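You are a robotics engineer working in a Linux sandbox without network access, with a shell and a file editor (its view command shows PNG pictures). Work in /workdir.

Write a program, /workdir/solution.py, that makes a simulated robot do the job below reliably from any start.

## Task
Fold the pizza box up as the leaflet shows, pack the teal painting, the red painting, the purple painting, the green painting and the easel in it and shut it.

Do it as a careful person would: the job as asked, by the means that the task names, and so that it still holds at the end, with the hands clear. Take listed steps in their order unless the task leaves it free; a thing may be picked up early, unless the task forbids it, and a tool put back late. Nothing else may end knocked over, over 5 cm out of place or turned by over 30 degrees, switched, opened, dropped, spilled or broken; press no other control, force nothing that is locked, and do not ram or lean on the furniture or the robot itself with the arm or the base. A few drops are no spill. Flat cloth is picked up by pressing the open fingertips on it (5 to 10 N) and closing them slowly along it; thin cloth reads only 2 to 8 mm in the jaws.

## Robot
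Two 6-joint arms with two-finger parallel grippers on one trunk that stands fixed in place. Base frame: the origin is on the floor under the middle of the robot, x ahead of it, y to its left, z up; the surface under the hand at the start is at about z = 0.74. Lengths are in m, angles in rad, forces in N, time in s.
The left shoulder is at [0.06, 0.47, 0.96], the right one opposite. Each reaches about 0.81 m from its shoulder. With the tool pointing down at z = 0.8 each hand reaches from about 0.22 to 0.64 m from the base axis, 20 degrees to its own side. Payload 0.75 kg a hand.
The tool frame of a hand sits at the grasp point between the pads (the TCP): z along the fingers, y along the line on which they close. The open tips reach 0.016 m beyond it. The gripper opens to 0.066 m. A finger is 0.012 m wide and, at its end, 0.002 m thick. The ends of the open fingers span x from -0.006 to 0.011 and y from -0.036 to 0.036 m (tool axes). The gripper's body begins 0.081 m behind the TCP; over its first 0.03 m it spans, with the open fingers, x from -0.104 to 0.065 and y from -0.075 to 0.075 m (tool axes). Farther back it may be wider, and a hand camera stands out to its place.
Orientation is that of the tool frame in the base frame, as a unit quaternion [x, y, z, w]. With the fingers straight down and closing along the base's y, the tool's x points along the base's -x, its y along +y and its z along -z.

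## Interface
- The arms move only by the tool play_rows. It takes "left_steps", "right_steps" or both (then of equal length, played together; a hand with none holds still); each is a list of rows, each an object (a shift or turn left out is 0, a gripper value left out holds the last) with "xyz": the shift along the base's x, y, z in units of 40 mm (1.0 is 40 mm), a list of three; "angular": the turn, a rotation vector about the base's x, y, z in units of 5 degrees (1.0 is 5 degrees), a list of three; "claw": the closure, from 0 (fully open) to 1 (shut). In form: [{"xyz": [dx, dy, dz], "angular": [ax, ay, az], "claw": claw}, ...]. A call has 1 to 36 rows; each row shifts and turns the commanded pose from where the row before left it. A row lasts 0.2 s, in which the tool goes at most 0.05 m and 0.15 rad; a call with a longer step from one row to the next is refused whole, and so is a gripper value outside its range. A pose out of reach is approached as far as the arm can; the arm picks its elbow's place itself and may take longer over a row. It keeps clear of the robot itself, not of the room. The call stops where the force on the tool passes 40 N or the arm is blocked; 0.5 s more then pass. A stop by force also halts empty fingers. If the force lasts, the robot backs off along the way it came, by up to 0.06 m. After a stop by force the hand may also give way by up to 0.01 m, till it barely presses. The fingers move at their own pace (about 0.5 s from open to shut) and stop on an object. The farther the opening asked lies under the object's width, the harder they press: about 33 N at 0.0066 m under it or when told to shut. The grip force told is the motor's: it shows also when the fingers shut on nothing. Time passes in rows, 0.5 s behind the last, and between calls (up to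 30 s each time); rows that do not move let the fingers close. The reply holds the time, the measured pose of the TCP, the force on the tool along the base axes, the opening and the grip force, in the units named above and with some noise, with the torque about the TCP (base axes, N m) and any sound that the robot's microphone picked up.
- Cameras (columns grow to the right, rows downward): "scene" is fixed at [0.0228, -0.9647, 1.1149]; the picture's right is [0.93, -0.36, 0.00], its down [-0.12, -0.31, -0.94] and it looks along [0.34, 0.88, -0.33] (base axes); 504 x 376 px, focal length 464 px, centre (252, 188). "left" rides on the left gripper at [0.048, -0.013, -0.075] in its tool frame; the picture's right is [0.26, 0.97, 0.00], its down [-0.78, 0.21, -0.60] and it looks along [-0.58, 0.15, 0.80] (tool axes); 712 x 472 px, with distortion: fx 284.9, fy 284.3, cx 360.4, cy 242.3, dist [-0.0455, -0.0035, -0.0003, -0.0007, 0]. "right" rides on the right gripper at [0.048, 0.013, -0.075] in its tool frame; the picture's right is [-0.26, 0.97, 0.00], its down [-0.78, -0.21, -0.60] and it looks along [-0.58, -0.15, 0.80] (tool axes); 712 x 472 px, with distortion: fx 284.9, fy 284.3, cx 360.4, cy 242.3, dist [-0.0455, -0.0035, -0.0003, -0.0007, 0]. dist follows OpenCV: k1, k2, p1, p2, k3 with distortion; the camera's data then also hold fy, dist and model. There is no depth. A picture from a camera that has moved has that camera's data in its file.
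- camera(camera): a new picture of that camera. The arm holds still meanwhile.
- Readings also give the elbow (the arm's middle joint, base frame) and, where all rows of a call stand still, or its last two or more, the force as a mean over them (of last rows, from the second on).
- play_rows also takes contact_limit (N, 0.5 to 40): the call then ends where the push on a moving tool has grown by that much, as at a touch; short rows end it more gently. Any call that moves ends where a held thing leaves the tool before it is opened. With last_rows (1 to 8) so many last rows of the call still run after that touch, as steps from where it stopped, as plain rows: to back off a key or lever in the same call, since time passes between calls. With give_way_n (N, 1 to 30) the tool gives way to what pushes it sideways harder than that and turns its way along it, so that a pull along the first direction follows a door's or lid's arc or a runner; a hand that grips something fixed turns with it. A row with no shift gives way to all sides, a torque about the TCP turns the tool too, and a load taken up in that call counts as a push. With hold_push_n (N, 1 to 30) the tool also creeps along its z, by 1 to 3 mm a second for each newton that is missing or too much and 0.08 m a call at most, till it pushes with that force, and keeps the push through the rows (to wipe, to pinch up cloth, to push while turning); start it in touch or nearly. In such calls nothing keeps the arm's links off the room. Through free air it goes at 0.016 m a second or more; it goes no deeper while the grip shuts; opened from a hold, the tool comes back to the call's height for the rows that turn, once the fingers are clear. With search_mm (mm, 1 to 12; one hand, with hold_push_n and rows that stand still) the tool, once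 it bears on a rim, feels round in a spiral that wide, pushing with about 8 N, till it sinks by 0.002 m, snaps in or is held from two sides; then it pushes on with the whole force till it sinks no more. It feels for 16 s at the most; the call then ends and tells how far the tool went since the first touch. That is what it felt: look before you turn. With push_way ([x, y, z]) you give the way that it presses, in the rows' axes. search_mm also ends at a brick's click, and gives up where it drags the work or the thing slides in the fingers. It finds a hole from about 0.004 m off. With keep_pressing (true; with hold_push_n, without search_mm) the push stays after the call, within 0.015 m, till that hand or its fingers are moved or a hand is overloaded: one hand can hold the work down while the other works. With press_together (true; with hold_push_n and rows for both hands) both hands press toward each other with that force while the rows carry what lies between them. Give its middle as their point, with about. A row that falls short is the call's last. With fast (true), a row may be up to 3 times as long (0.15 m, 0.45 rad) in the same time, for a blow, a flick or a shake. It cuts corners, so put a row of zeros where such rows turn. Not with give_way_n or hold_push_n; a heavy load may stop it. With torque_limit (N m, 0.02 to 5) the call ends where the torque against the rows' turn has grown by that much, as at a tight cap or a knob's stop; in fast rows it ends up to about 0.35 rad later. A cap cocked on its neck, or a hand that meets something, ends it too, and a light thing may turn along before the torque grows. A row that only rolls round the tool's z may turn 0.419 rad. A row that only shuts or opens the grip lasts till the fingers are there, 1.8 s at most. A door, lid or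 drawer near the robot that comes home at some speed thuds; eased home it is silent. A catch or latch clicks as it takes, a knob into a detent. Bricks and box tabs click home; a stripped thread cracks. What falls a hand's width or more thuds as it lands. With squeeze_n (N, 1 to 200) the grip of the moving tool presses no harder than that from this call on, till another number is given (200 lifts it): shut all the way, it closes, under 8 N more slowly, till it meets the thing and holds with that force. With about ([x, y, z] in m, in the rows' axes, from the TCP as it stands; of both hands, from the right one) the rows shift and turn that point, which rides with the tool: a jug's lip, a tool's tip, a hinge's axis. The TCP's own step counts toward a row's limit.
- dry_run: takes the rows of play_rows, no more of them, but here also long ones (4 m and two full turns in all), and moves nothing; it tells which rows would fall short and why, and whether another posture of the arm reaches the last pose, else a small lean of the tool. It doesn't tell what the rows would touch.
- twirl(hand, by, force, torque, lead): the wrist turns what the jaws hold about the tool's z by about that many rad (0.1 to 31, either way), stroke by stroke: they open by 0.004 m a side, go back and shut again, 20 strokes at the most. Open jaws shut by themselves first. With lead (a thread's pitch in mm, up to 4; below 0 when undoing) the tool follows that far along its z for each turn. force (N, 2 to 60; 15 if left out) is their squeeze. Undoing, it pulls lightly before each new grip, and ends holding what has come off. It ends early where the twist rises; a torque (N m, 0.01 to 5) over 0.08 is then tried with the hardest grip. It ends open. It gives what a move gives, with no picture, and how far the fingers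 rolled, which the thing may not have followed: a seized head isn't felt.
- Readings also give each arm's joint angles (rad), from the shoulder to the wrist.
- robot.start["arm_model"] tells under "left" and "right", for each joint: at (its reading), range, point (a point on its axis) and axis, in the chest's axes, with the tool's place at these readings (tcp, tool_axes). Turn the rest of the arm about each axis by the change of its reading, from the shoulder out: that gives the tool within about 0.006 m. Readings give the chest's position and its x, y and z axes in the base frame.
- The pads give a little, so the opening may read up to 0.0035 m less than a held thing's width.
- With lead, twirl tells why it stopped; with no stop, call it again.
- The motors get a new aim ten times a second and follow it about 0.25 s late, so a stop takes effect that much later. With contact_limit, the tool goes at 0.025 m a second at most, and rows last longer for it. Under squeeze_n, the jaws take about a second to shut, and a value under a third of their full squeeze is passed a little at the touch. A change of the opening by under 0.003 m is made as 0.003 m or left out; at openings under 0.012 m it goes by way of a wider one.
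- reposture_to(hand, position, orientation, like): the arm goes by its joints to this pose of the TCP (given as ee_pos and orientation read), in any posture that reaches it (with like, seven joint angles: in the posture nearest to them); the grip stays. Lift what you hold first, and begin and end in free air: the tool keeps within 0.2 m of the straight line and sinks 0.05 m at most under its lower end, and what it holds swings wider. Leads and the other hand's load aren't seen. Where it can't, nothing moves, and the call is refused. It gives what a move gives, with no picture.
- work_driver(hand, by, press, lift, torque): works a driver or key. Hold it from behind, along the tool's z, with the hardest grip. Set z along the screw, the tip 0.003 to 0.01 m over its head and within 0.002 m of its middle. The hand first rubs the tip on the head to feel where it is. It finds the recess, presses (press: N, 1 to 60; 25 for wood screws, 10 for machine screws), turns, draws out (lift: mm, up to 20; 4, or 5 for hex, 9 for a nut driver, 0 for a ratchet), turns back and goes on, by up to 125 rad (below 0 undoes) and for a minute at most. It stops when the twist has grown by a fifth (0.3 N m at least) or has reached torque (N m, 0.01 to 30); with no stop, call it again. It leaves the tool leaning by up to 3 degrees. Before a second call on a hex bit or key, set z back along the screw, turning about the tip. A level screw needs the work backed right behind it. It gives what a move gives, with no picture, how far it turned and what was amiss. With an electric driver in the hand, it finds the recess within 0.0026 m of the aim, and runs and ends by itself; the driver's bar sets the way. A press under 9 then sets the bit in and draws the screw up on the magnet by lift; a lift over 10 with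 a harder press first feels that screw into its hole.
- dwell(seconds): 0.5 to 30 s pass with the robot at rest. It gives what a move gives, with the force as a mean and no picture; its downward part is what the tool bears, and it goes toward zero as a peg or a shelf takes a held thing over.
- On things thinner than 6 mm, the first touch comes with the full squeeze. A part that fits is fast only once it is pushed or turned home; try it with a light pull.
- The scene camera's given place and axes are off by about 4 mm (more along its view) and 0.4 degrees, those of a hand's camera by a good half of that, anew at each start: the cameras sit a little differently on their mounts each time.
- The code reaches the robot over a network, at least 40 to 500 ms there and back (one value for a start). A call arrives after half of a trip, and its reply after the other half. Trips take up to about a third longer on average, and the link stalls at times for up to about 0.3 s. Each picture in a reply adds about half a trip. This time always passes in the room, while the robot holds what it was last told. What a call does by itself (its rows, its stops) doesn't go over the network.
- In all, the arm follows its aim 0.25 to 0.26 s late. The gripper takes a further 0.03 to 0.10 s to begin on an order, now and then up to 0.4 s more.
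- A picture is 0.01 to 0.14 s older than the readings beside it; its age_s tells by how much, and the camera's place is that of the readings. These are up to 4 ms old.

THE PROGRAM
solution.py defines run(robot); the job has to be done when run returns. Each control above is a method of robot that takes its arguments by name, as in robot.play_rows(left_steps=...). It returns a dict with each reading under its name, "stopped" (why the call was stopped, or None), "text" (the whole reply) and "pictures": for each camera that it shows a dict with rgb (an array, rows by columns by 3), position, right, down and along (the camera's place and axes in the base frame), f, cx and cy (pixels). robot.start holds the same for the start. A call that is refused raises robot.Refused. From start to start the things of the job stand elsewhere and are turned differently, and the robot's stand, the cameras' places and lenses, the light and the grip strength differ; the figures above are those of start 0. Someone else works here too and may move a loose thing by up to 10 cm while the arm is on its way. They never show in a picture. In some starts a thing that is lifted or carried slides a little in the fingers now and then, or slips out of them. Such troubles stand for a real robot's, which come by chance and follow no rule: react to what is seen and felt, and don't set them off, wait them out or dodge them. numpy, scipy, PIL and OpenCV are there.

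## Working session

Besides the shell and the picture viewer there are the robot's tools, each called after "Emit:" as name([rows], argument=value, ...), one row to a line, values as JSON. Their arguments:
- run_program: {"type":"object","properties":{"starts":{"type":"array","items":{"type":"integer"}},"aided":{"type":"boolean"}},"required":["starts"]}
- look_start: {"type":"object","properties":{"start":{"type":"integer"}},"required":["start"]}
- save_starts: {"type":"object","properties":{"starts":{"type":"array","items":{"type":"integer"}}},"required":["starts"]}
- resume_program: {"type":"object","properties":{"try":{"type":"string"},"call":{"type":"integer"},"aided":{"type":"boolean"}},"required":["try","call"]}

Start 0 reads:
time_s: 0.0
left_ee_pos: [0.3243, 0.3075, 1.0731]
left_orientation: [0.001, 1.0, 0.003, -0.005]
left_ft_force: [0.7, 0.5, -0.1]
left_torque: [-0.02, -0.01, 0.0]
left_opening: 0.066
left_finger_force: 0.0
left_joint angles: [0.55, -0.154, 0.0, 1.7, 0.002, 1.607, 0.548]
left_elbow: [0.0707, 0.4629, 1.2662]
right_ee_pos: [0.2872, 0.0167, 0.945]
right_orientation: [-0.002, 1.0, -0.008, -0.003]
right_ft_force: [-0.5, -0.5, -1.0]
right_torque: [0.04, -0.02, -0.01]
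right_opening: 0.066
right_finger_force: 0.1
right_joint angles: [1.134, 0.71, 0.0, 0.874, 0.0, 1.574, 1.129]
right_elbow: [0.162, -0.2519, 1.1491]
chest position: [-0.0002, 0.0001, 0.96]
chest axes: [[1.0, 0.0, 0.0], [0.0, 1.0, 0.0], [0.0, 0.0, 1.0]]
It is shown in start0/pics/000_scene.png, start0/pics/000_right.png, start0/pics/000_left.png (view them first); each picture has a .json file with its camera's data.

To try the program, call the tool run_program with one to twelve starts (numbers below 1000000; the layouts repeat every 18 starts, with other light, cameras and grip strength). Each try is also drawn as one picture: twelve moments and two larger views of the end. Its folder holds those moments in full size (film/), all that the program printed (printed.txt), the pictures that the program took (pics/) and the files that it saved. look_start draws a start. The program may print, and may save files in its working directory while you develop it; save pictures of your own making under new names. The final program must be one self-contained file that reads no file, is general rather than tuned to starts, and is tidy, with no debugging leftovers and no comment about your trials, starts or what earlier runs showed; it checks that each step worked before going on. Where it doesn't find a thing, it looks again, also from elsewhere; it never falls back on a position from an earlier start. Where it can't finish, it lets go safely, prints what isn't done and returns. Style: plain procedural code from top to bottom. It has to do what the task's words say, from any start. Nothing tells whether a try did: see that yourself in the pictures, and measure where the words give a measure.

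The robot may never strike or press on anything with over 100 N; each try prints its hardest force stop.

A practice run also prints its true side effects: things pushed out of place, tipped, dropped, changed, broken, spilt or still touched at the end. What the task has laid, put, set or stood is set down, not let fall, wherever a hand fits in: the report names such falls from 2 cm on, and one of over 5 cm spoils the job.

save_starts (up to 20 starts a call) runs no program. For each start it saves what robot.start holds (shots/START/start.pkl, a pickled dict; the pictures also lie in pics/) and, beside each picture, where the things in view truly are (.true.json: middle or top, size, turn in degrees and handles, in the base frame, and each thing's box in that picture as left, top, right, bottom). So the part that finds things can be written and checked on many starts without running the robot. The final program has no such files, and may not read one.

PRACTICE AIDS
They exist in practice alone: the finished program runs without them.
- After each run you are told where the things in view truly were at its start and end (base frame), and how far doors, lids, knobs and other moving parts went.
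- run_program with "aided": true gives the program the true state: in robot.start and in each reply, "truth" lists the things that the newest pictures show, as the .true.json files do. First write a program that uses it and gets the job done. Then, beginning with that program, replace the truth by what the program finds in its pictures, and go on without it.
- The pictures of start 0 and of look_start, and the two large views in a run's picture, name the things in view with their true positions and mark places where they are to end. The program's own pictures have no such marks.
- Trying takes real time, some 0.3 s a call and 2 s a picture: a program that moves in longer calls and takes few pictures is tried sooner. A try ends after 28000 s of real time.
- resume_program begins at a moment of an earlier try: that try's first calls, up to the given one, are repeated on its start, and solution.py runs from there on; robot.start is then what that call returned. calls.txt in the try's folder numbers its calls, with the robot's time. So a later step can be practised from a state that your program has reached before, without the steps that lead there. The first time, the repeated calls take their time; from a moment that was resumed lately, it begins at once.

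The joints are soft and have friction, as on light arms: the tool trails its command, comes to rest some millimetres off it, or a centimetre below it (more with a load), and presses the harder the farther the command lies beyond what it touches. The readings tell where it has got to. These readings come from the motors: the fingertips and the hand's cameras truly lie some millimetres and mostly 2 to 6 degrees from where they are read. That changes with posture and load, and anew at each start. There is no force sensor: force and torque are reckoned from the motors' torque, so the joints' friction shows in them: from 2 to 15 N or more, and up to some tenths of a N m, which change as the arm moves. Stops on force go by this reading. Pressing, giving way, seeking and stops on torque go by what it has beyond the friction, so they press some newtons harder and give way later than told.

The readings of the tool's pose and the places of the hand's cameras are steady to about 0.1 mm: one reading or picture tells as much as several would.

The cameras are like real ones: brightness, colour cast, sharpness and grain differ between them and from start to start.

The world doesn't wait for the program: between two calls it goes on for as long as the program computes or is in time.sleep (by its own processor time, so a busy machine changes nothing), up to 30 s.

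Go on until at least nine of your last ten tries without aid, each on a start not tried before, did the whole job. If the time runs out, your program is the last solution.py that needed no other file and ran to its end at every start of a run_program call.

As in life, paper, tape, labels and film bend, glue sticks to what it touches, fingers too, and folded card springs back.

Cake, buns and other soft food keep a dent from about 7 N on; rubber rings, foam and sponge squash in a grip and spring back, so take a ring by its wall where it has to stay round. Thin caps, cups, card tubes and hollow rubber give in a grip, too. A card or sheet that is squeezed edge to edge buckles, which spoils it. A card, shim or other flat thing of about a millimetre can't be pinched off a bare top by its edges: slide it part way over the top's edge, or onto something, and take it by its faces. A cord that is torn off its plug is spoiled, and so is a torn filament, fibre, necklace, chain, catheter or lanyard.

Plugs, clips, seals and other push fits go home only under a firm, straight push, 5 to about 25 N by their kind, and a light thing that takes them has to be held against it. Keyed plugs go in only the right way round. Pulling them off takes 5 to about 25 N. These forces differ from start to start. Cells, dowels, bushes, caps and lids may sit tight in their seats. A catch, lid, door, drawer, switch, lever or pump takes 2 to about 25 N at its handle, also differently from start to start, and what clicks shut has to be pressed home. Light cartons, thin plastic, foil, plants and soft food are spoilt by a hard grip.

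```bash
cd /workdir; ls -laR . | head -50; cat start0/pics/*.json; nproc; free -g
```

```text
.:
total 16
drwxr-xr-x  4 agent agent 4096 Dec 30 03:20 .
drwxr-xr-x 22 root  root  4096 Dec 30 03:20 ..
drwxr-xr-x  2 agent agent 4096 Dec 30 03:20 pics
drwxr-xr-x  3 agent agent 4096 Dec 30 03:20 start0

./pics:
total 8
drwxr-xr-x 2 agent agent 4096 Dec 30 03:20 .
drwxr-xr-x 4 agent agent 4096 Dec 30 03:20 ..

./start0:
total 12
drwxr-xr-x 3 agent agent 4096 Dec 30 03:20 .
drwxr-xr-x 4 agent agent 4096 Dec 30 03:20 ..
drwxr-xr-x 2 agent agent 4096 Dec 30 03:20 pics

./start0/pics:
total 1152
drwxr-xr-x 2 agent agent   4096 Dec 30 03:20 .
drwxr-xr-x 3 agent agent   4096 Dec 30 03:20 ..
-rw-r--r-- 1 agent agent    277 Jan  1  1970 000_left.json
-rw-r--r-- 1 agent agent 446867 Jan  1  1970 000_left.png
-rw-r--r-- 1 agent agent    280 Jan  1  1970 000_right.json
-rw-r--r-- 1 agent agent 385603 Jan  1  1970 000_right.png
-rw-r--r-- 1 agent agent    198 Jan  1  1970 000_scene.json
-rw-r--r-- 1 agent agent 316420 Jan  1  1970 000_scene.png
{"position": [0.2776, 0.2958, 1.1487], "right": [-0.2531, 0.9674, 0.0075], "down": [0.7825, 0.2001, 0.5894], "along": [0.5688, 0.155, -0.8078], "f": 284.9, "cx": 360.4, "cy": 242.3, "fy": 284.3, "dist": [-0.0455, -0.0035, -0.0003, -0.0007, 0], "model": "radial", "age_s": 0.04}{"position": [0.2398, 0.0295, 1.0209], "right": [0.2541, 0.9671, -0.0174], "down": [0.7801, -0.1942, 0.5947], "along": [0.5717, -0.1647, -0.8037], "f": 284.9, "cx": 360.4, "cy": 242.3, "fy": 284.3, "dist": [-0.0455, -0.0035, -0.0003, -0.0007, 0], "model": "radial", "age_s": 0.04}{"position": [0.0228, -0.9647, 1.1149], "right": [0.9335, -0.3586, 0.0], "down": [-0.1199, -0.3121, -0.9425], "along": [0.338, 0.8798, -0.3343], "f": 463.9, "cx": 252.0, "cy": 188.0, "age_s": 0.037}2
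               total        used        free      shared  buff/cache   available
Mem:               3           0           3           0           0           3
Swap:              0           0           0
```

View /workdir/start0/pics/000_scene.png

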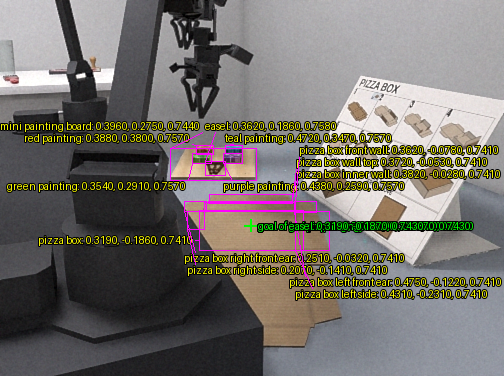

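View /workdir/start0/pics/000_right.png

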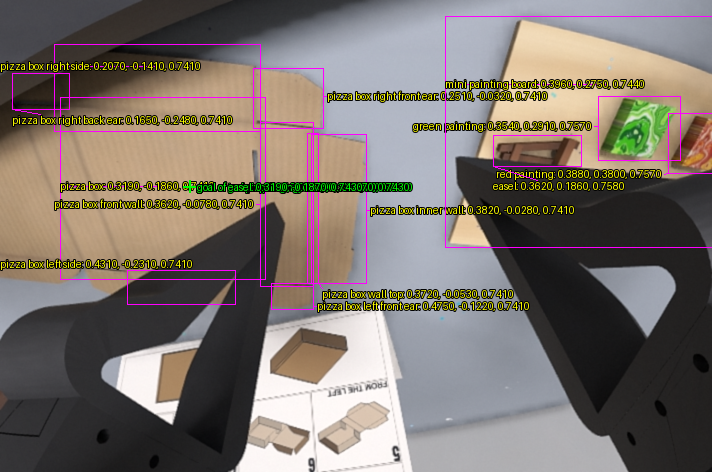

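View /workdir/start0/pics/000_left.png

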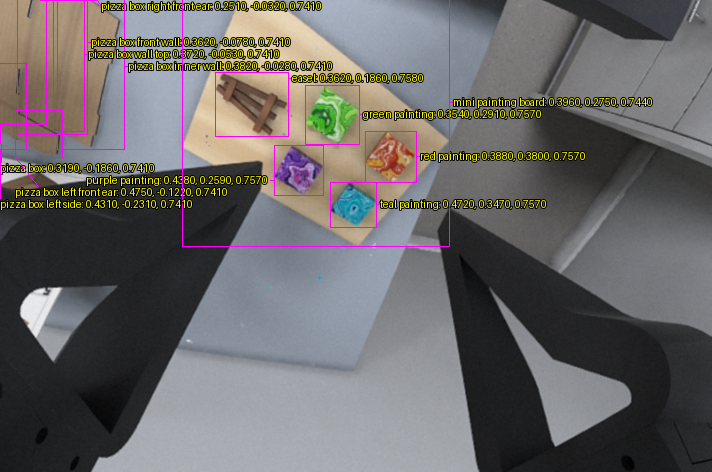

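Emit:
save_starts(starts=[0,1,2,3,4,5,6,7,8,9,10,11,12,13,14,15,16,17])

```text
shots/0: start.pkl, pics/000_scene.true.json, pics/000_right.true.json, pics/000_left.true.json
shots/1: start.pkl, pics/000_scene.true.json, pics/000_right.true.json, pics/000_left.true.json
shots/2: start.pkl, pics/000_scene.true.json, pics/000_right.true.json, pics/000_left.true.json
shots/3: start.pkl, pics/000_scene.true.json, pics/000_right.true.json, pics/000_left.true.json
shots/4: start.pkl, pics/000_scene.true.json, pics/000_right.true.json, pics/000_left.true.json
shots/5: start.pkl, pics/000_scene.true.json, pics/000_right.true.json, pics/000_left.true.json
shots/6: start.pkl, pics/000_scene.true.json, pics/000_right.true.json, pics/000_left.true.json
shots/7: start.pkl, pics/000_scene.true.json, pics/000_right.true.json, pics/000_left.true.json
shots/8: start.pkl, pics/000_scene.true.json, pics/000_right.true.json, pics/000_left.true.json
shots/9: start.pkl, pics/000_scene.true.json, pics/000_right.true.json, pics/000_left.true.json
shots/10: start.pkl, pics/000_scene.true.json, pics/000_right.true.json, pics/000_left.true.json
shots/11: start.pkl, pics/000_scene.true.json, pics/000_right.true.json, pics/000_left.true.json
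shots/12: start.pkl, pics/000_scene.true.json, pics/000_right.true.json, pics/000_left.true.json
shots/13: start.pkl, pics/000_scene.true.json, pics/000_right.true.json, pics/000_left.true.json
shots/14: start.pkl, pics/000_scene.true.json, pics/000_right.true.json, pics/000_left.true.json
shots/15: start.pkl, pics/000_scene.true.json, pics/000_right.true.json, pics/000_left.true.json
shots/16: start.pkl, pics/000_scene.true.json, pics/000_right.true.json, pics/000_left.true.json
shots/17: start.pkl, pics/000_scene.true.json, pics/000_right.true.json, pics/000_left.true.json
```

```bash
cd /workdir; ls -R shots/0; for c in scene right left; do python3 -c "
import json
d=json.load(open('shots/0/pics/000_$c.true.json'))
print('$c')
for t in (d if isinstance(d,list) else d.items()): print(t)
"; done; python3 -c "
import pickle
d=pickle.load(open('shots/0/start.pkl','rb'))
for k,v in d.items():
    if k=='pictures':
        for c,p in v.items(): print(c,{a:(b if a!='rgb' else b.shape) for a,b in p.items()})
    else: print(k,repr(v))
"; python3 -V; pip list 2>/dev/null
```

```text
shots/0:
pics
start.pkl

shots/0/pics:
000_left.json
000_left.png
000_left.true.json
000_right.json
000_right.png
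000_right.true.json
000_scene.json
000_scene.png
000_scene.true.json
scene
('time_s', 0.0)
('things', [{'name': 'pizza box', 'centre': [0.319, -0.186, 0.741], 'size': [0.193, 0.183, 0.003], 'yaw': 158.0, 'tilt': 0, 'foot_top_z': [0.74, 0.743], 'box': [199, 210, 303, 250]}, {'name': 'teal painting', 'centre': [0.472, 0.347, 0.757], 'size': [0.05, 0.05, 0.016], 'yaw': 159.0, 'tilt': 0, 'foot_top_z': [0.749, 0.765], 'box': [225, 145, 242, 153]}, {'name': 'pizza box inside', 'top': [0.319, -0.187, 0.743], 'size': [0.166, 0.146], 'yaw': 158.0}, {'name': 'red painting', 'centre': [0.388, 0.38, 0.757], 'size': [0.05, 0.05, 0.016], 'yaw': 160.0, 'tilt': 0, 'foot_top_z': [0.749, 0.765], 'box': [196, 145, 213, 154]}, {'name': 'purple painting', 'centre': [0.438, 0.259, 0.757], 'size': [0.05, 0.05, 0.016], 'yaw': 157.0, 'tilt': 0, 'foot_top_z': [0.749, 0.765], 'box': [223, 153, 242, 163]}, {'name': 'green painting', 'centre': [0.354, 0.291, 0.757], 'size': [0.05, 0.05, 0.016], 'yaw': 161.0, 'tilt': 0, 'foot_top_z': [0.749, 0.765], 'box': [192, 153, 211, 163]}, {'name': 'easel', 'centre': [0.362, 0.186, 0.758], 'size': [0.052, 0.08, 0.018], 'yaw': 159.0, 'tilt': 0, 'foot_top_z': [0.749, 0.767], 'box': [205, 161, 225, 175]}, {'name': 'pizza box right front ear', 'centre': [0.251, -0.032, 0.741], 'handles': [[0.263, -0.013, 0.741]], 'moves': 'turns', 'axis': [0.93, -0.37, 0.0], 'pivot': [0.239, -0.059, 0.741], 'now': -0.0, 'shut_open': [90.0, 0.0], 'box': [184, 201, 206, 211]}, {'name': 'pizza box inner wall', 'centre': [0.382, -0.028, 0.741], 'handles': [[0.388, -0.013, 0.741]], 'moves': 'turns', 'axis': [0.93, -0.37, 0.0], 'pivot': [0.373, -0.05, 0.741], 'now': 0.0, 'shut_open': [90.0, 0.0], 'box': [209, 194, 292, 202]}, {'name': 'pizza box wall top', 'centre': [0.372, -0.053, 0.741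], 'moves': 'turns', 'axis': [0.93, -0.37, 0.0], 'pivot': [0.371, -0.056, 0.741], 'now': -0.0, 'shut_open': [90.0, 0.0], 'box': [208, 201, 292, 203]}, {'name': 'pizza box front wall', 'centre': [0.362, -0.078, 0.741], 'moves': 'turns', 'axis': [0.93, -0.37, 0.0], 'pivot': [0.353, -0.101, 0.741], 'now': -0.0, 'shut_open': [90.0, 0.0], 'box': [204, 202, 295, 211]}, {'name': 'pizza box right side', 'centre': [0.207, -0.141, 0.741], 'moves': 'turns', 'axis': [0.37, 0.93, 0.0], 'pivot': [0.23, -0.15, 0.741], 'now': 0.0, 'shut_open': [90.0, 0.0], 'box': [187, 211, 204, 229]}, {'name': 'pizza box left front ear', 'centre': [0.475, -0.122, 0.741], 'handles': [[0.474, -0.097, 0.741]], 'moves': 'turns', 'axis': [0.93, -0.37, 0.0], 'pivot': [0.464, -0.149, 0.741], 'now': -0.0, 'shut_open': [90.0, 0.0], 'box': [294, 201, 316, 212]}, {'name': 'mini painting board', 'centre': [0.396, 0.275, 0.744], 'size': [0.22, 0.3, 0.009], 'yaw': 159.0, 'tilt': 0, 'foot_top_z': [0.74, 0.749], 'box': [170, 148, 256, 180]}, {'name': 'pizza box left side', 'centre': [0.431, -0.231, 0.741], 'moves': 'turns', 'axis': [-0.37, -0.93, 0.0], 'pivot': [0.409, -0.222, 0.741], 'now': 0.0, 'shut_open': [90.0, 0.0], 'box': [295, 211, 329, 250]}, {'name': 'pizza box right back ear', 'centre': [0.165, -0.248, 0.741], 'handles': [[0.161, -0.269, 0.741]], 'moves': 'turns', 'axis': [-0.93, 0.37, 0.0], 'pivot': [0.174, -0.223, 0.741], 'now': 0.0, 'shut_open': [90.0, 0.0]}])
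right
('time_s', 0.0)
('things', [{'name': 'pizza box', 'centre': [0.319, -0.186, 0.741], 'size': [0.193, 0.183, 0.003], 'yaw': 158.0, 'tilt': 0, 'foot_top_z': [0.74, 0.743], 'box': [60, 97, 265, 279]}, {'name': 'teal painting', 'centre': [0.472, 0.347, 0.757], 'size': [0.05, 0.05, 0.016], 'yaw': 159.0, 'tilt': 0, 'foot_top_z': [0.749, 0.765]}, {'name': 'pizza box inside', 'top': [0.319, -0.187, 0.743], 'size': [0.166, 0.146], 'yaw': 158.0}, {'name': 'red painting', 'centre': [0.388, 0.38, 0.757], 'size': [0.05, 0.05, 0.016], 'yaw': 160.0, 'tilt': 0, 'foot_top_z': [0.749, 0.765], 'box': [668, 113, 741, 173]}, {'name': 'purple painting', 'centre': [0.438, 0.259, 0.757], 'size': [0.05, 0.05, 0.016], 'yaw': 157.0, 'tilt': 0, 'foot_top_z': [0.749, 0.765]}, {'name': 'green painting', 'centre': [0.354, 0.291, 0.757], 'size': [0.05, 0.05, 0.016], 'yaw': 161.0, 'tilt': 0, 'foot_top_z': [0.749, 0.765], 'box': [598, 96, 680, 160]}, {'name': 'easel', 'centre': [0.362, 0.186, 0.758], 'size': [0.052, 0.08, 0.018], 'yaw': 159.0, 'tilt': 0, 'foot_top_z': [0.749, 0.767], 'box': [493, 135, 581, 166]}, {'name': 'pizza box right front ear', 'centre': [0.251, -0.032, 0.741], 'handles': [[0.263, -0.013, 0.741]], 'moves': 'turns', 'axis': [0.93, -0.37, 0.0], 'pivot': [0.239, -0.059, 0.741], 'now': -0.0, 'shut_open': [90.0, 0.0], 'box': [253, 68, 323, 128]}, {'name': 'pizza box inner wall', 'centre': [0.382, -0.028, 0.741], 'handles': [[0.388, -0.013, 0.741]], 'moves': 'turns', 'axis': [0.93, -0.37, 0.0], 'pivot': [0.373, -0.05, 0.741], 'now': 0.0, 'shut_open': [90.0, 0.0], 'box': [311, 134, 366, 283]}, {'name': 'pizza box wall top', 'centre': [0.372, -0.053, 0.741], 'moves': 'turns', 'axis': [0.93, -0.37, 0.0], 'pivot': [0.371, -0.056, 0.741], 'now': -0.0, 'shut_open': [90.0, 0.0], 'box': [307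, 133, 318, 283]}, {'name': 'pizza box front wall', 'centre': [0.362, -0.078, 0.741], 'moves': 'turns', 'axis': [0.93, -0.37, 0.0], 'pivot': [0.353, -0.101, 0.741], 'now': -0.0, 'shut_open': [90.0, 0.0], 'box': [260, 122, 313, 286]}, {'name': 'pizza box right side', 'centre': [0.207, -0.141, 0.741], 'moves': 'turns', 'axis': [0.37, 0.93, 0.0], 'pivot': [0.23, -0.15, 0.741], 'now': 0.0, 'shut_open': [90.0, 0.0], 'box': [54, 44, 260, 131]}, {'name': 'pizza box left front ear', 'centre': [0.475, -0.122, 0.741], 'handles': [[0.474, -0.097, 0.741]], 'moves': 'turns', 'axis': [0.93, -0.37, 0.0], 'pivot': [0.464, -0.149, 0.741], 'now': -0.0, 'shut_open': [90.0, 0.0], 'box': [271, 283, 313, 309]}, {'name': 'mini painting board', 'centre': [0.396, 0.275, 0.744], 'size': [0.22, 0.3, 0.009], 'yaw': 159.0, 'tilt': 0, 'foot_top_z': [0.74, 0.749], 'box': [445, 16, 767, 247]}, {'name': 'pizza box left side', 'centre': [0.431, -0.231, 0.741], 'moves': 'turns', 'axis': [-0.37, -0.93, 0.0], 'pivot': [0.409, -0.222, 0.741], 'now': 0.0, 'shut_open': [90.0, 0.0], 'box': [127, 270, 235, 304]}, {'name': 'pizza box right back ear', 'centre': [0.165, -0.248, 0.741], 'handles': [[0.161, -0.269, 0.741]], 'moves': 'turns', 'axis': [-0.93, 0.37, 0.0], 'pivot': [0.174, -0.223, 0.741], 'now': 0.0, 'shut_open': [90.0, 0.0], 'box': [12, 73, 69, 109]}])
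left
('time_s', 0.0)
('things', [{'name': 'pizza box', 'centre': [0.319, -0.186, 0.741], 'size': [0.193, 0.183, 0.003], 'yaw': 158.0, 'tilt': 0, 'foot_top_z': [0.74, 0.743], 'box': [-44, -30, 46, 124]}, {'name': 'teal painting', 'centre': [0.472, 0.347, 0.757], 'size': [0.05, 0.05, 0.016], 'yaw': 159.0, 'tilt': 0, 'foot_top_z': [0.749, 0.765], 'box': [330, 182, 376, 227]}, {'name': 'pizza box inside', 'top': [0.319, -0.187, 0.743], 'size': [0.166, 0.146], 'yaw': 158.0}, {'name': 'red painting', 'centre': [0.388, 0.38, 0.757], 'size': [0.05, 0.05, 0.016], 'yaw': 160.0, 'tilt': 0, 'foot_top_z': [0.749, 0.765], 'box': [365, 131, 416, 182]}, {'name': 'purple painting', 'centre': [0.438, 0.259, 0.757], 'size': [0.05, 0.05, 0.016], 'yaw': 157.0, 'tilt': 0, 'foot_top_z': [0.749, 0.765], 'box': [274, 145, 323, 195]}, {'name': 'green painting', 'centre': [0.354, 0.291, 0.757], 'size': [0.05, 0.05, 0.016], 'yaw': 161.0, 'tilt': 0, 'foot_top_z': [0.749, 0.765], 'box': [305, 85, 359, 144]}, {'name': 'easel', 'centre': [0.362, 0.186, 0.758], 'size': [0.052, 0.08, 0.018], 'yaw': 159.0, 'tilt': 0, 'foot_top_z': [0.749, 0.767], 'box': [215, 72, 288, 136]}, {'name': 'pizza box right front ear', 'centre': [0.251, -0.032, 0.741], 'handles': [[0.263, -0.013, 0.741]], 'moves': 'turns', 'axis': [0.93, -0.37, 0.0], 'pivot': [0.239, -0.059, 0.741], 'now': -0.0, 'shut_open': [90.0, 0.0], 'box': [40, -44, 97, 0]}, {'name': 'pizza box inner wall', 'centre': [0.382, -0.028, 0.741], 'handles': [[0.388, -0.013, 0.741]], 'moves': 'turns', 'axis': [0.93, -0.37, 0.0], 'pivot': [0.373, -0.05, 0.741], 'now': 0.0, 'shut_open': [90.0, 0.0], 'box': [57, -11, 124, 149]}, {'name': 'pizza box wall top', 'centre': [0.372, -0.053, 0.741], 'moves': 'turns', 'axis': [0.93, -0.37, 0.0], 'pivot': [0.371, -0.056, 0.741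], 'now': -0.0, 'shut_open': [90.0, 0.0], 'box': [53, -9, 84, 131]}, {'name': 'pizza box front wall', 'centre': [0.362, -0.078, 0.741], 'moves': 'turns', 'axis': [0.93, -0.37, 0.0], 'pivot': [0.353, -0.101, 0.741], 'now': -0.0, 'shut_open': [90.0, 0.0], 'box': [17, -42, 87, 134]}, {'name': 'pizza box right side', 'centre': [0.207, -0.141, 0.741], 'moves': 'turns', 'axis': [0.37, 0.93, 0.0], 'pivot': [0.23, -0.15, 0.741], 'now': 0.0, 'shut_open': [90.0, 0.0]}, {'name': 'pizza box left front ear', 'centre': [0.475, -0.122, 0.741], 'handles': [[0.474, -0.097, 0.741]], 'moves': 'turns', 'axis': [0.93, -0.37, 0.0], 'pivot': [0.464, -0.149, 0.741], 'now': -0.0, 'shut_open': [90.0, 0.0], 'box': [15, 110, 62, 157]}, {'name': 'mini painting board', 'centre': [0.396, 0.275, 0.744], 'size': [0.22, 0.3, 0.009], 'yaw': 159.0, 'tilt': 0, 'foot_top_z': [0.74, 0.749], 'box': [182, -20, 449, 246]}, {'name': 'pizza box left side', 'centre': [0.431, -0.231, 0.741], 'moves': 'turns', 'axis': [-0.37, -0.93, 0.0], 'pivot': [0.409, -0.222, 0.741], 'now': 0.0, 'shut_open': [90.0, 0.0], 'box': [-48, 63, 26, 149]}, {'name': 'pizza box right back ear', 'centre': [0.165, -0.248, 0.741], 'handles': [[0.161, -0.269, 0.741]], 'moves': 'turns', 'axis': [-0.93, 0.37, 0.0], 'pivot': [0.174, -0.223, 0.741], 'now': 0.0, 'shut_open': [90.0, 0.0]}])
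stopped None
text 'time_s: 0.0\nleft_ee_pos: [0.3243, 0.3075, 1.0731]\nleft_orientation: [0.001, 1.0, 0.003, -0.005]\nleft_ft_force: [0.7, 0.5, -0.1]\nleft_torque: [-0.02, -0.01, 0.0]\nleft_opening: 0.066\nleft_finger_force: 0.0\nleft_joint angles: [0.55, -0.154, 0.0, 1.7, 0.002, 1.607, 0.548]\nleft_elbow: [0.0707, 0.4629, 1.2662]\nright_ee_pos: [0.2872, 0.0167, 0.945]\nright_orientation: [-0.002, 1.0, -0.008, -0.003]\nright_ft_force: [-0.5, -0.5, -1.0]\nright_torque: [0.04, -0.02, -0.01]\nright_opening: 0.066\nright_finger_force: 0.1\nright_joint angles: [1.134, 0.71, 0.0, 0.874, 0.0, 1.574, 1.129]\nright_elbow: [0.162, -0.2519, 1.1491]\nchest position: [-0.0002, 0.0001, 0.96]\nchest axes: [[1.0, 0.0, 0.0], [0.0, 1.0, 0.0], [0.0, 0.0, 1.0]]'
time_s 0.0
left_ee_pos [0.3243, 0.3075, 1.0731]
left_orientation [0.001, 1.0, 0.003, -0.005]
left_ft_force [0.7, 0.5, -0.1]
left_torque [-0.02, -0.01, 0.0]
left_opening 0.066
left_finger_force 0.0
left_joint angles [0.55, -0.154, 0.0, 1.7, 0.002, 1.607, 0.548]
left_elbow [0.0707, 0.4629, 1.2662]
right_ee_pos [0.2872, 0.0167, 0.945]
right_orientation [-0.002, 1.0, -0.008, -0.003]
right_ft_force [-0.5, -0.5, -1.0]
right_torque [0.04, -0.02, -0.01]
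right_opening 0.066
right_finger_force 0.1
right_joint angles [1.134, 0.71, 0.0, 0.874, 0.0, 1.574, 1.129]
right_elbow [0.162, -0.2519, 1.1491]
chest position [-0.0002, 0.0001, 0.96]
chest axes [[1.0, 0.0, 0.0], [0.0, 1.0, 0.0], [0.0, 0.0, 1.0]]
scene {'position': array([ 0.0228, -0.9647,  1.1149]), 'right': array([ 0.9335, -0.3586,  0.    ]), 'down': array([-0.1199, -0.3121, -0.9425]), 'along': array([ 0.338 ,  0.8798, -0.3343]), 'f': 463.9, 'cx': 252.0, 'cy': 188.0, 'age_s': 0.037, 'rgb': (376, 504, 3)}
right {'position': array([0.2398, 0.0295, 1.0209]), 'right': array([ 0.2541,  0.9671, -0.0174]), 'down': array([ 0.7801, -0.1942,  0.5947]), 'along': array([ 0.5717, -0.1647, -0.8037]), 'f': 284.9, 'cx': 360.4, 'cy': 242.3, 'fy': 284.3, 'dist': array([-0.0455, -0.0035, -0.0003, -0.0007,  0.    ]), 'model': 'radial', 'age_s': 0.04, 'rgb': (472, 712, 3)}
left {'position': array([0.2776, 0.2958, 1.1487]), 'right': array([-0.2531,  0.9674,  0.0075]), 'down': array([0.7825, 0.2001, 0.5894]), 'along': array([ 0.5688,  0.155 , -0.8078]), 'f': 284.9, 'cx': 360.4, 'cy': 242.3, 'fy': 284.3, 'dist': array([-0.0455, -0.0035, -0.0003, -0.0007,  0.    ]), 'model': 'radial', 'age_s': 0.04, 'rgb': (472, 712, 3)}
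arm_model {'left': {'at': [0.5496, -0.15411, 0.00017, 1.70082, 0.00157, 1.60797, 0.54734], 'range': [[-3.05433, 3.05433], [-1.81514, 1.22173], [0.0, 0.0], [0.03491, 3.10669], [-3.05433, 3.05433], [-1.8326, 2.19911], [-3.05433, 3.05433]], 'point': [[0.06, 0.47, -0.048], [0.06, 0.47, 0.0], [0.06, 0.47, 0.0], [0.0709, 0.4633, 0.3056], [0.2414, 0.3589, 0.3104], [0.3267, 0.3066, 0.3128], [0.3254, 0.3072, 0.2081]], 'axis': [[0.0, 0.0, -1.0], [0.5224, 0.8527, 0.0], [0.0, 0.0, 0.0], [0.5224, 0.8527, 0.0], [-0.8524, 0.5223, -0.0241], [0.5224, 0.8527, -0.0015], [0.0119, -0.0056, 0.9999]], 'slides': [False, False, False, False, False, False, False], 'tcp': [0.3243, 0.3077, 0.1131], 'tool_axes': [[-0.9999, 0.0015, 0.0112], [0.0016, 1.0, 0.0056], [-0.0111, 0.0056, -0.9999]]}, 'right': {'at': [1.13394, 0.71, 0.0, 0.87406, 0.0007, 1.57499, 1.12958], 'range': [[-3.05433, 3.05433], [-1.81514, 1.22173], [0.0, 0.0], [0.03491, 3.10669], [-3.05433, 3.05433], [-1.8326, 2.19911], [-3.05433, 3.05433]], 'point': [[0.06, -0.47, -0.0481], [0.06, -0.47, 0.0], [0.06, -0.47, 0.0], [0.1618, -0.2519, 0.1887], [0.2464, -0.0707, 0.186], [0.2887, 0.0199, 0.1847], [0.2879, 0.0183, 0.08]], 'axis': [[0.0, 0.0, 1.0], [-0.9061, 0.423, 0.0], [0.0, 0.0, 0.0], [-0.9061, 0.423, 0.0], [0.423, 0.906, -0.0133], [-0.9061, 0.423, 0.0006], [-0.0079, -0.0156, -0.9998]], 'slides': [False, False, False, False, False, False, False], 'tcp': [0.2872, 0.0168, -0.015], 'tool_axes': [[-1.0, -0.0036, 0.0072], [-0.0037, 0.9999, -0.0155], [-0.0072, -0.0156, -0.9999]]}}
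Python 3.13.15
```

```bash
cd /workdir; mkdir -p tmp; cat > tmp/mont.py <<'E'
import pickle,numpy as np,cv2
from PIL import Image
for cam,cols in(('scene',4),('right',3),('left',3)):
  for part,rng in enumerate((range(0,9),range(9,18))):
    ims=[]
    for s in rng:
        d=pickle.load(open(f'shots/{s}/start.pkl','rb'))
        im=np.array(d['pictures'][cam]['rgb']).copy()
        cv2.putText(im,str(s),(5,25),0,0.9,(255,0,0),2)
        ims.append(im)
    M=np.vstack([np.hstack(ims[i*3:i*3+3]) for i in range(3)])
    Image.fromarray(M).save(f'tmp/m_{cam}_{part}.png')
E
python3 tmp/mont.py
```

```text
(no output)
```

View /workdir/tmp/m_scene_0.png

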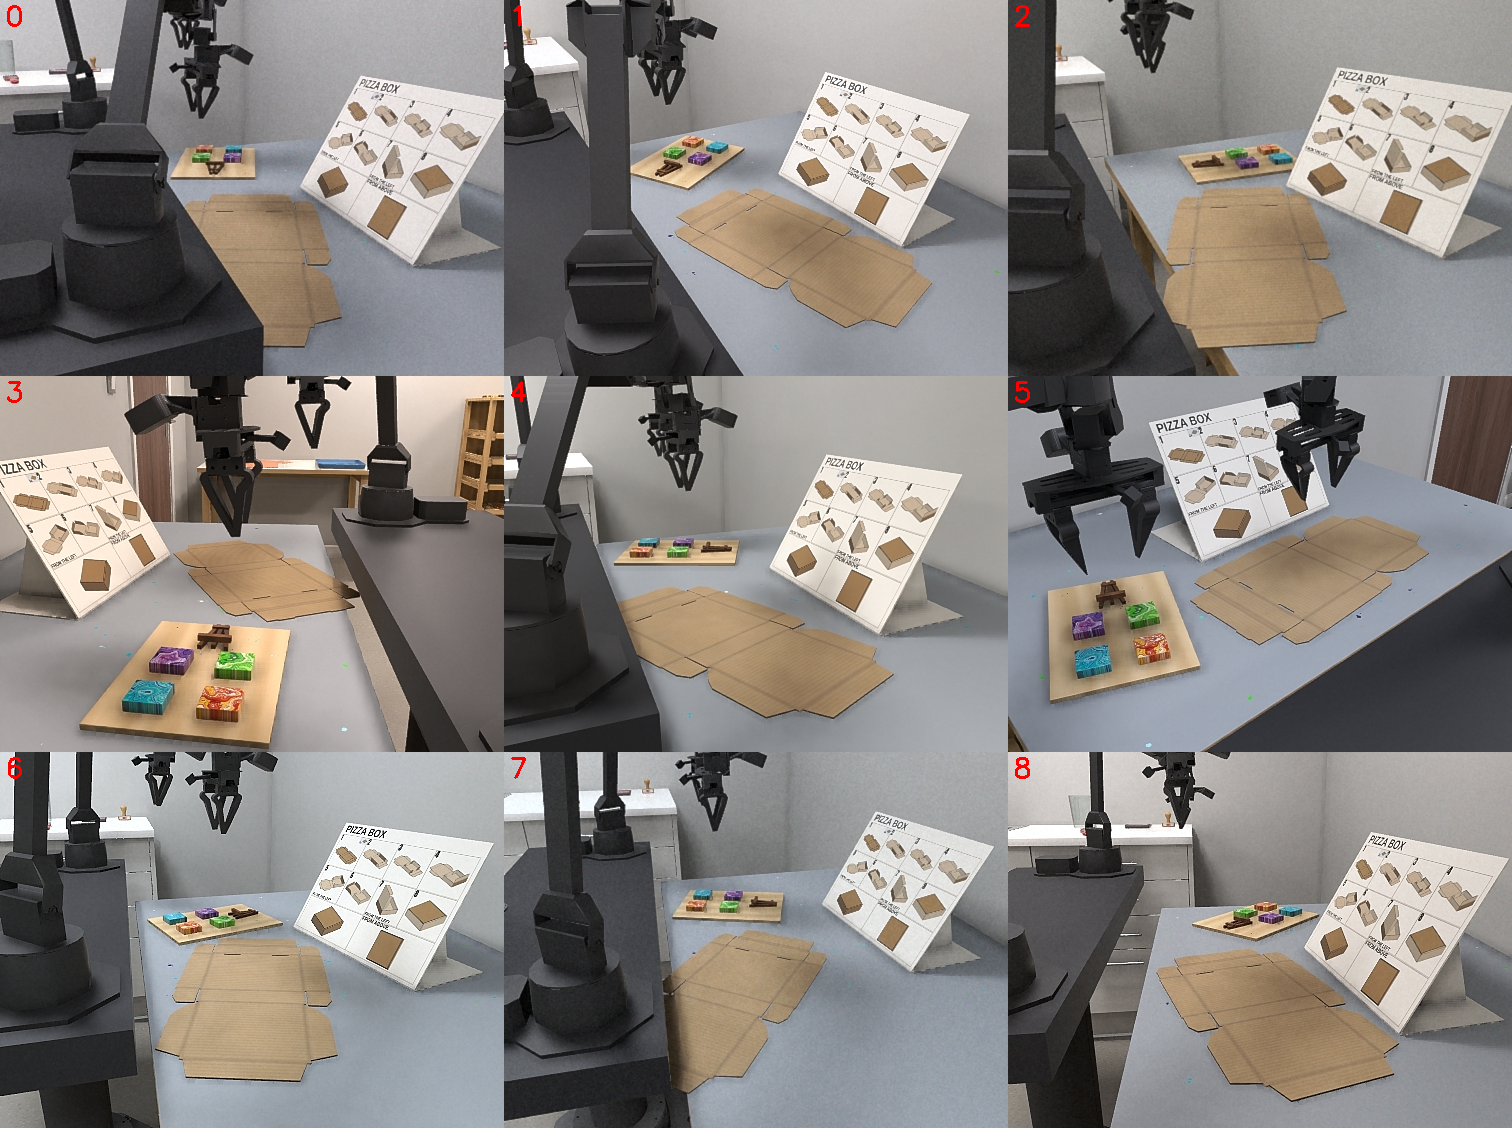

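View /workdir/tmp/m_right_0.png

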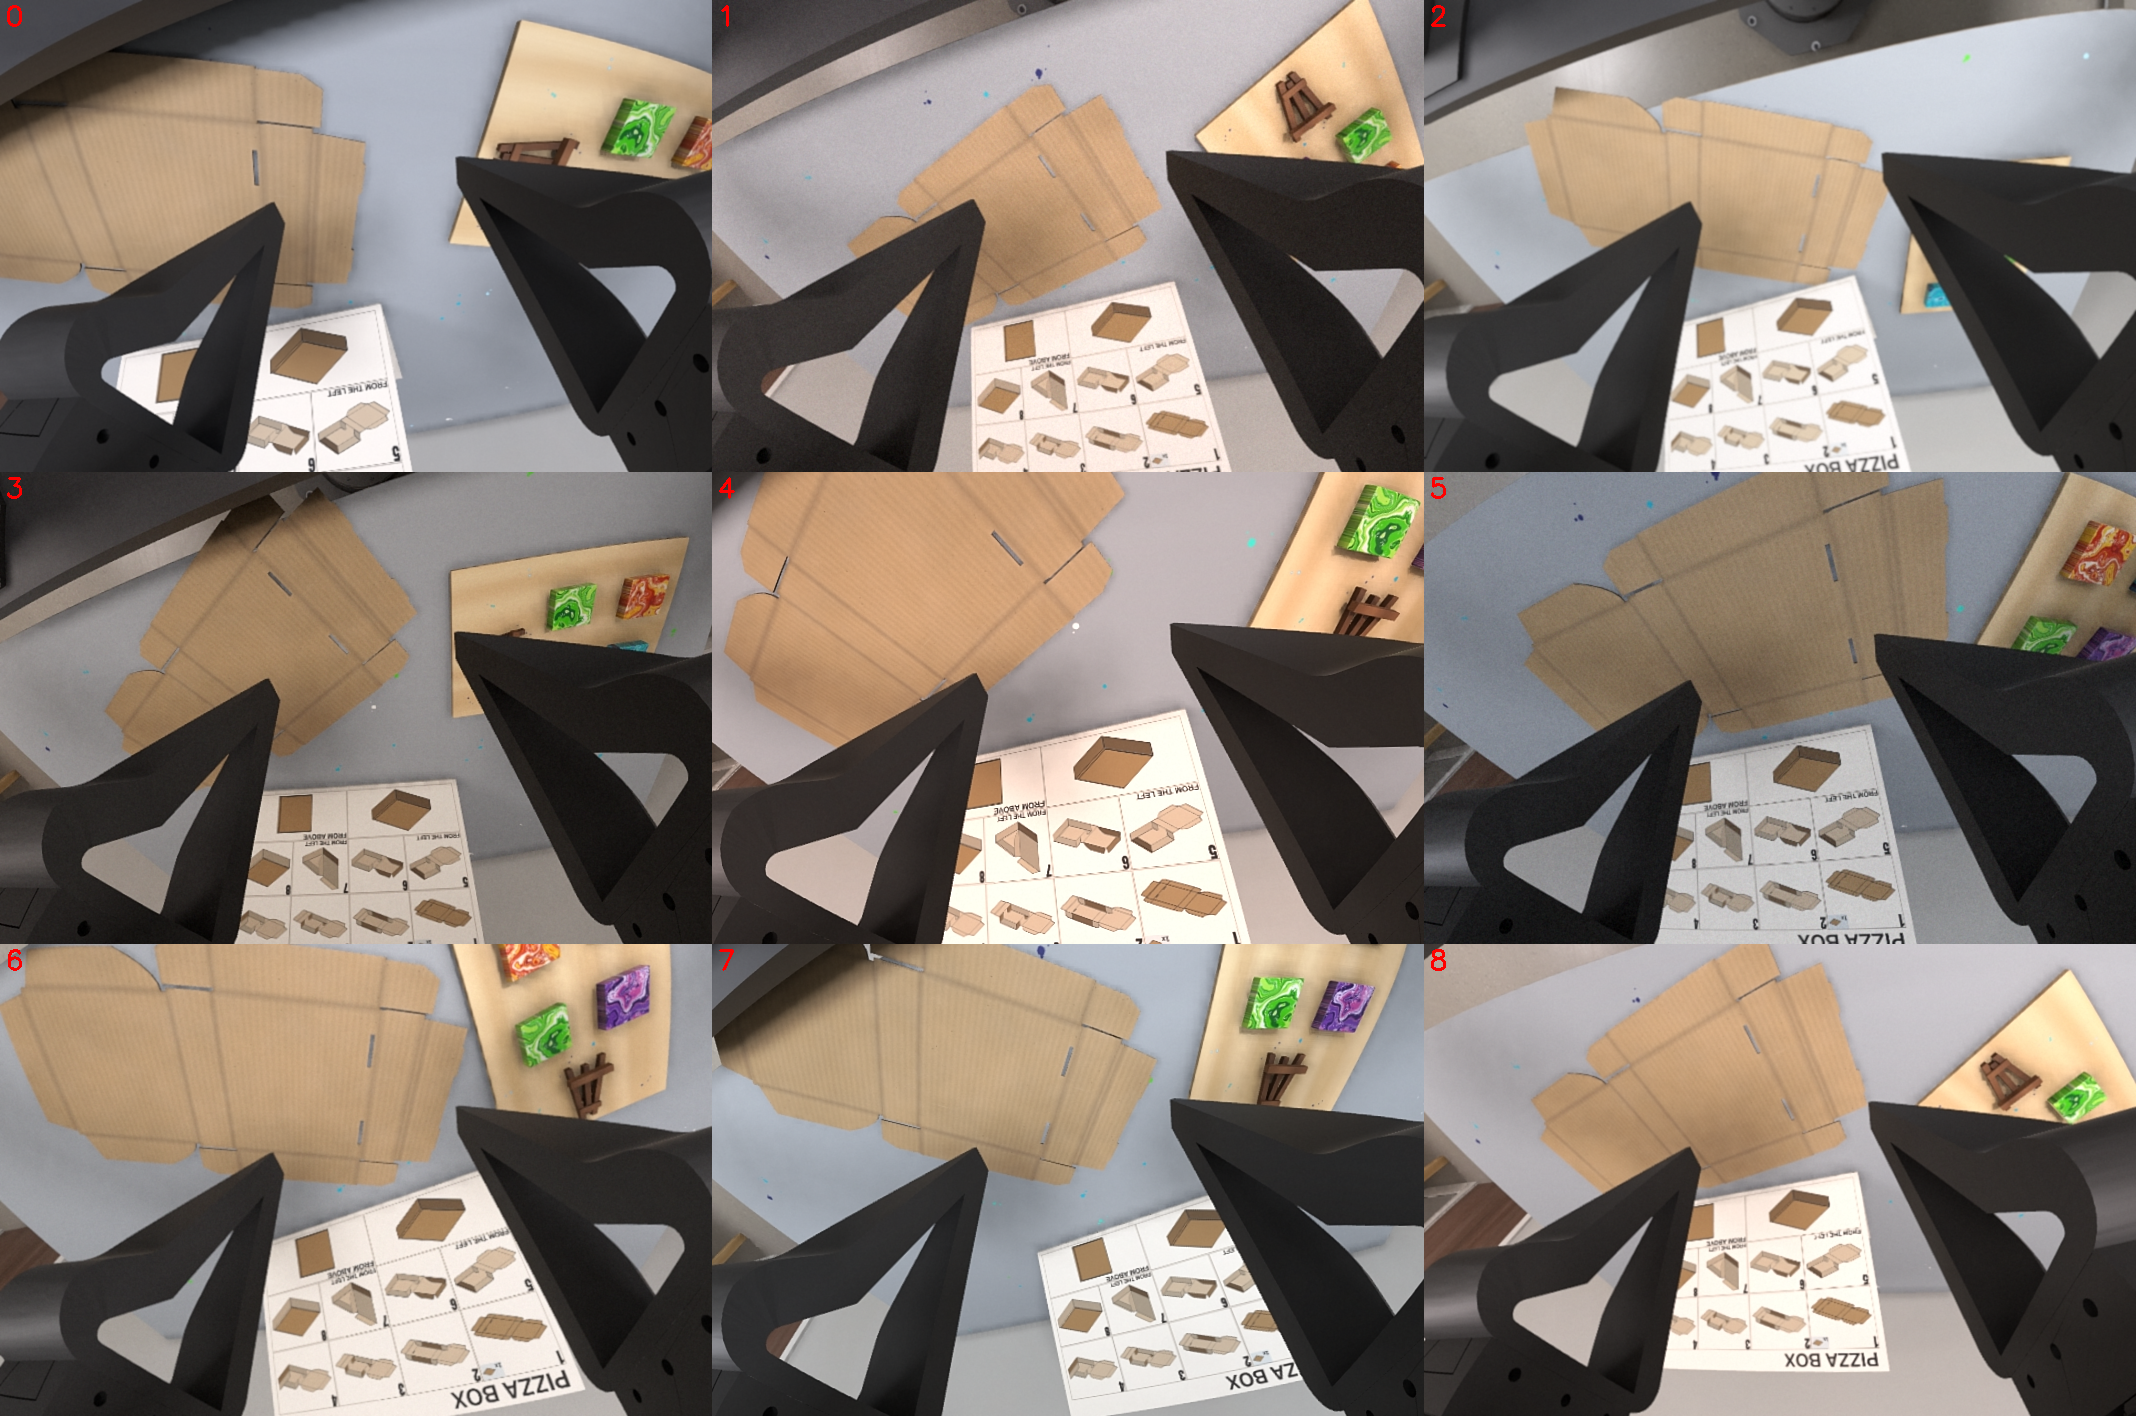

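```bash
cd /workdir; python3 - <<'E'
import json,pickle,numpy as np
for s in range(18):
    T={t['name']:t for t in json.load(open(f'shots/{s}/pics/000_scene.true.json'))['things']}
    for c in('left','right'):
        for t in json.load(open(f'shots/{s}/pics/000_{c}.true.json'))['things']: T.setdefault(t['name'],t)
    d=pickle.load(open(f'shots/{s}/start.pkl','rb'))
    b=T['pizza box']
    print(s,b['centre'],b['size'],b['yaw'],'in',T['pizza box inside']['size'],'board',T['mini painting board']['centre'],T['mini painting board']['yaw'],'L',d['left_ee_pos'],'R',d['right_ee_pos'], d['pictures']['scene']['position'],d['chest position'])
    print('    ',[(n.split()[0],t['centre'][:2],t['size'],t['yaw']) for n,t in T.items() if n.endswith('painting') or n=='easel'], [n for n in T if 'pizza' not in n and 'painting' not in n and n!='easel'])
E
python3 -c "
import importlib
for m in 'mujoco torch matplotlib sklearn skimage numba cv2 scipy'.split():
    try: print(m, importlib.import_module(m).__version__)
    except Exception as e: print(m,'no')
"; which gcc g++
```

```text
0 [0.319, -0.186, 0.741] [0.193, 0.183, 0.003] 158.0 in [0.166, 0.146] board [0.396, 0.275, 0.744] 159.0 L [0.3243, 0.3075, 1.0731] R [0.2872, 0.0167, 0.945] [ 0.0228 -0.9647  1.1149] [-0.0002, 0.0001, 0.96]
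     [('teal', [0.472, 0.347], [0.05, 0.05, 0.016], 159.0), ('red', [0.388, 0.38], [0.05, 0.05, 0.016], 160.0), ('purple', [0.438, 0.259], [0.05, 0.05, 0.016], 157.0), ('green', [0.354, 0.291], [0.05, 0.05, 0.016], 161.0), ('easel', [0.362, 0.186], [0.052, 0.08, 0.018], 159.0)] []
1 [0.442, -0.183, 0.741] [0.193, 0.183, 0.003] -162.0 in [0.166, 0.146] board [0.442, 0.249, 0.744] 122.0 L [0.3607, 0.2088, 1.0048] R [0.2833, -0.0502, 1.0458] [-0.0104 -0.9105  1.3121] [-0.0001, -0.0, 0.9599]
     [('teal', [0.546, 0.261], [0.05, 0.05, 0.016], 122.0), ('red', [0.499, 0.337], [0.05, 0.05, 0.016], 122.0), ('purple', [0.465, 0.211], [0.05, 0.05, 0.016], 120.0), ('green', [0.418, 0.288], [0.05, 0.05, 0.016], 124.0), ('easel', [0.361, 0.199], [0.052, 0.08, 0.018], 122.0)] []
2 [0.424, -0.177, 0.741] [0.193, 0.183, 0.003] 158.0 in [0.166, 0.146] board [0.57, 0.169, 0.744] 84.0 L [0.3567, 0.2171, 1.0131] R [0.2781, -0.0752, 1.0745] [ 0.078  -0.9489  1.158 ] [0.0001, 0.0001, 0.9602]
     [('teal', [0.66, 0.115], [0.05, 0.05, 0.016], 84.0), ('red', [0.669, 0.204], [0.05, 0.05, 0.016], 85.0), ('purple', [0.566, 0.124], [0.05, 0.05, 0.016], 83.0), ('green', [0.575, 0.214], [0.05, 0.05, 0.016], 86.0), ('easel', [0.476, 0.178], [0.052, 0.08, 0.018], 84.0)] []
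3 [0.347, -0.229, 0.741] [0.193, 0.183, 0.003] -154.0 in [0.166, 0.146] board [0.431, 0.17, 0.744] 174.0 L [0.3806, 0.2263, 0.9768] R [0.2798, -0.0702, 1.0507] [0.3372 0.8    1.0966] [-0.0, -0.0003, 0.9598]
     [('teal', [0.485, 0.259], [0.05, 0.05, 0.016], 174.0), ('red', [0.396, 0.269], [0.05, 0.05, 0.016], 175.0), ('purple', [0.476, 0.165], [0.05, 0.05, 0.016], 173.0), ('green', [0.386, 0.174], [0.05, 0.05, 0.016], 176.0), ('easel', [0.421, 0.075], [0.052, 0.08, 0.018], 174.0)] []
4 [0.32, -0.2, 0.741] [0.193, 0.183, 0.003] -155.0 in [0.166, 0.146] board [0.407, 0.267, 0.744] -113.0 L [0.3938, 0.3602, 1.0023] R [0.3504, -0.0349, 0.9749] [ 0.1013 -1.0351  1.1179] [-0.0001, 0.0, 0.96]
     [('teal', [0.336, 0.345], [0.05, 0.05, 0.016], -113.0), ('red', [0.302, 0.262], [0.05, 0.05, 0.016], -112.0), ('purple', [0.424, 0.308], [0.05, 0.05, 0.016], -114.0), ('green', [0.389, 0.225], [0.05, 0.05, 0.016], -111.0), ('easel', [0.494, 0.23], [0.052, 0.08, 0.018], -113.0)] []
5 [0.465, -0.241, 0.741] [0.193, 0.183, 0.003] -176.0 in [0.166, 0.146] board [0.554, 0.1, 0.744] -111.0 L [0.3851, 0.1604, 0.9833] R [0.3687, -0.1935, 0.9874] [-0.1413  0.3831  1.283 ] [-0.0001, 0.0001, 0.9599]
     [('teal', [0.482, 0.176], [0.05, 0.05, 0.016], -111.0), ('red', [0.449, 0.092], [0.05, 0.05, 0.016], -110.0), ('purple', [0.57, 0.142], [0.05, 0.05, 0.016], -112.0), ('green', [0.538, 0.058], [0.05, 0.05, 0.016], -109.0), ('easel', [0.643, 0.066], [0.052, 0.08, 0.018], -111.0)] []
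6 [0.419, -0.271, 0.741] [0.193, 0.183, 0.003] 162.0 in [0.166, 0.146] board [0.4, 0.065, 0.744] -73.0 L [0.2753, 0.0886, 1.06] R [0.3722, -0.1897, 1.0286] [ 0.1917 -1.0906  1.1145] [-0.0, 0.0001, 0.9599]
     [('teal', [0.296, 0.081], [0.05, 0.05, 0.016], -73.0), ('red', [0.322, -0.005], [0.05, 0.05, 0.016], -73.0), ('purple', [0.387, 0.108], [0.05, 0.05, 0.016], -75.0), ('green', [0.413, 0.022], [0.05, 0.05, 0.016], -71.0), ('easel', [0.491, 0.092], [0.052, 0.08, 0.018], -73.0)] []
7 [0.358, -0.257, 0.741] [0.193, 0.183, 0.003] 142.0 in [0.166, 0.146] board [0.395, 0.124, 0.744] -109.0 L [0.3293, 0.1277, 1.0545] R [0.3203, -0.1484, 1.0456] [ 0.1908 -1.0613  1.2211] [-0.0001, -0.0, 0.9601]
     [('teal', [0.32, 0.198], [0.05, 0.05, 0.016], -109.0), ('red', [0.29, 0.113], [0.05, 0.05, 0.016], -108.0), ('purple', [0.41, 0.167], [0.05, 0.05, 0.016], -110.0), ('green', [0.38, 0.082], [0.05, 0.05, 0.016], -107.0), ('easel', [0.485, 0.093], [0.052, 0.08, 0.018], -109.0)] []
mujoco 3.10.0
torch no
matplotlib no
sklearn no
skimage no
numba no
cv2 4.12.0
scipy 1.16.1Traceback (most recent call last):
  File "<stdin>", line 8, in <module>
KeyError: 'mini painting board'
which: no gcc in (/usr/local/sbin:/usr/local/bin:/usr/sbin:/usr/bin:/sbin:/bin)
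which: no g++ in (/usr/local/sbin:/usr/local/bin:/usr/sbin:/usr/bin:/sbin:/bin)
```

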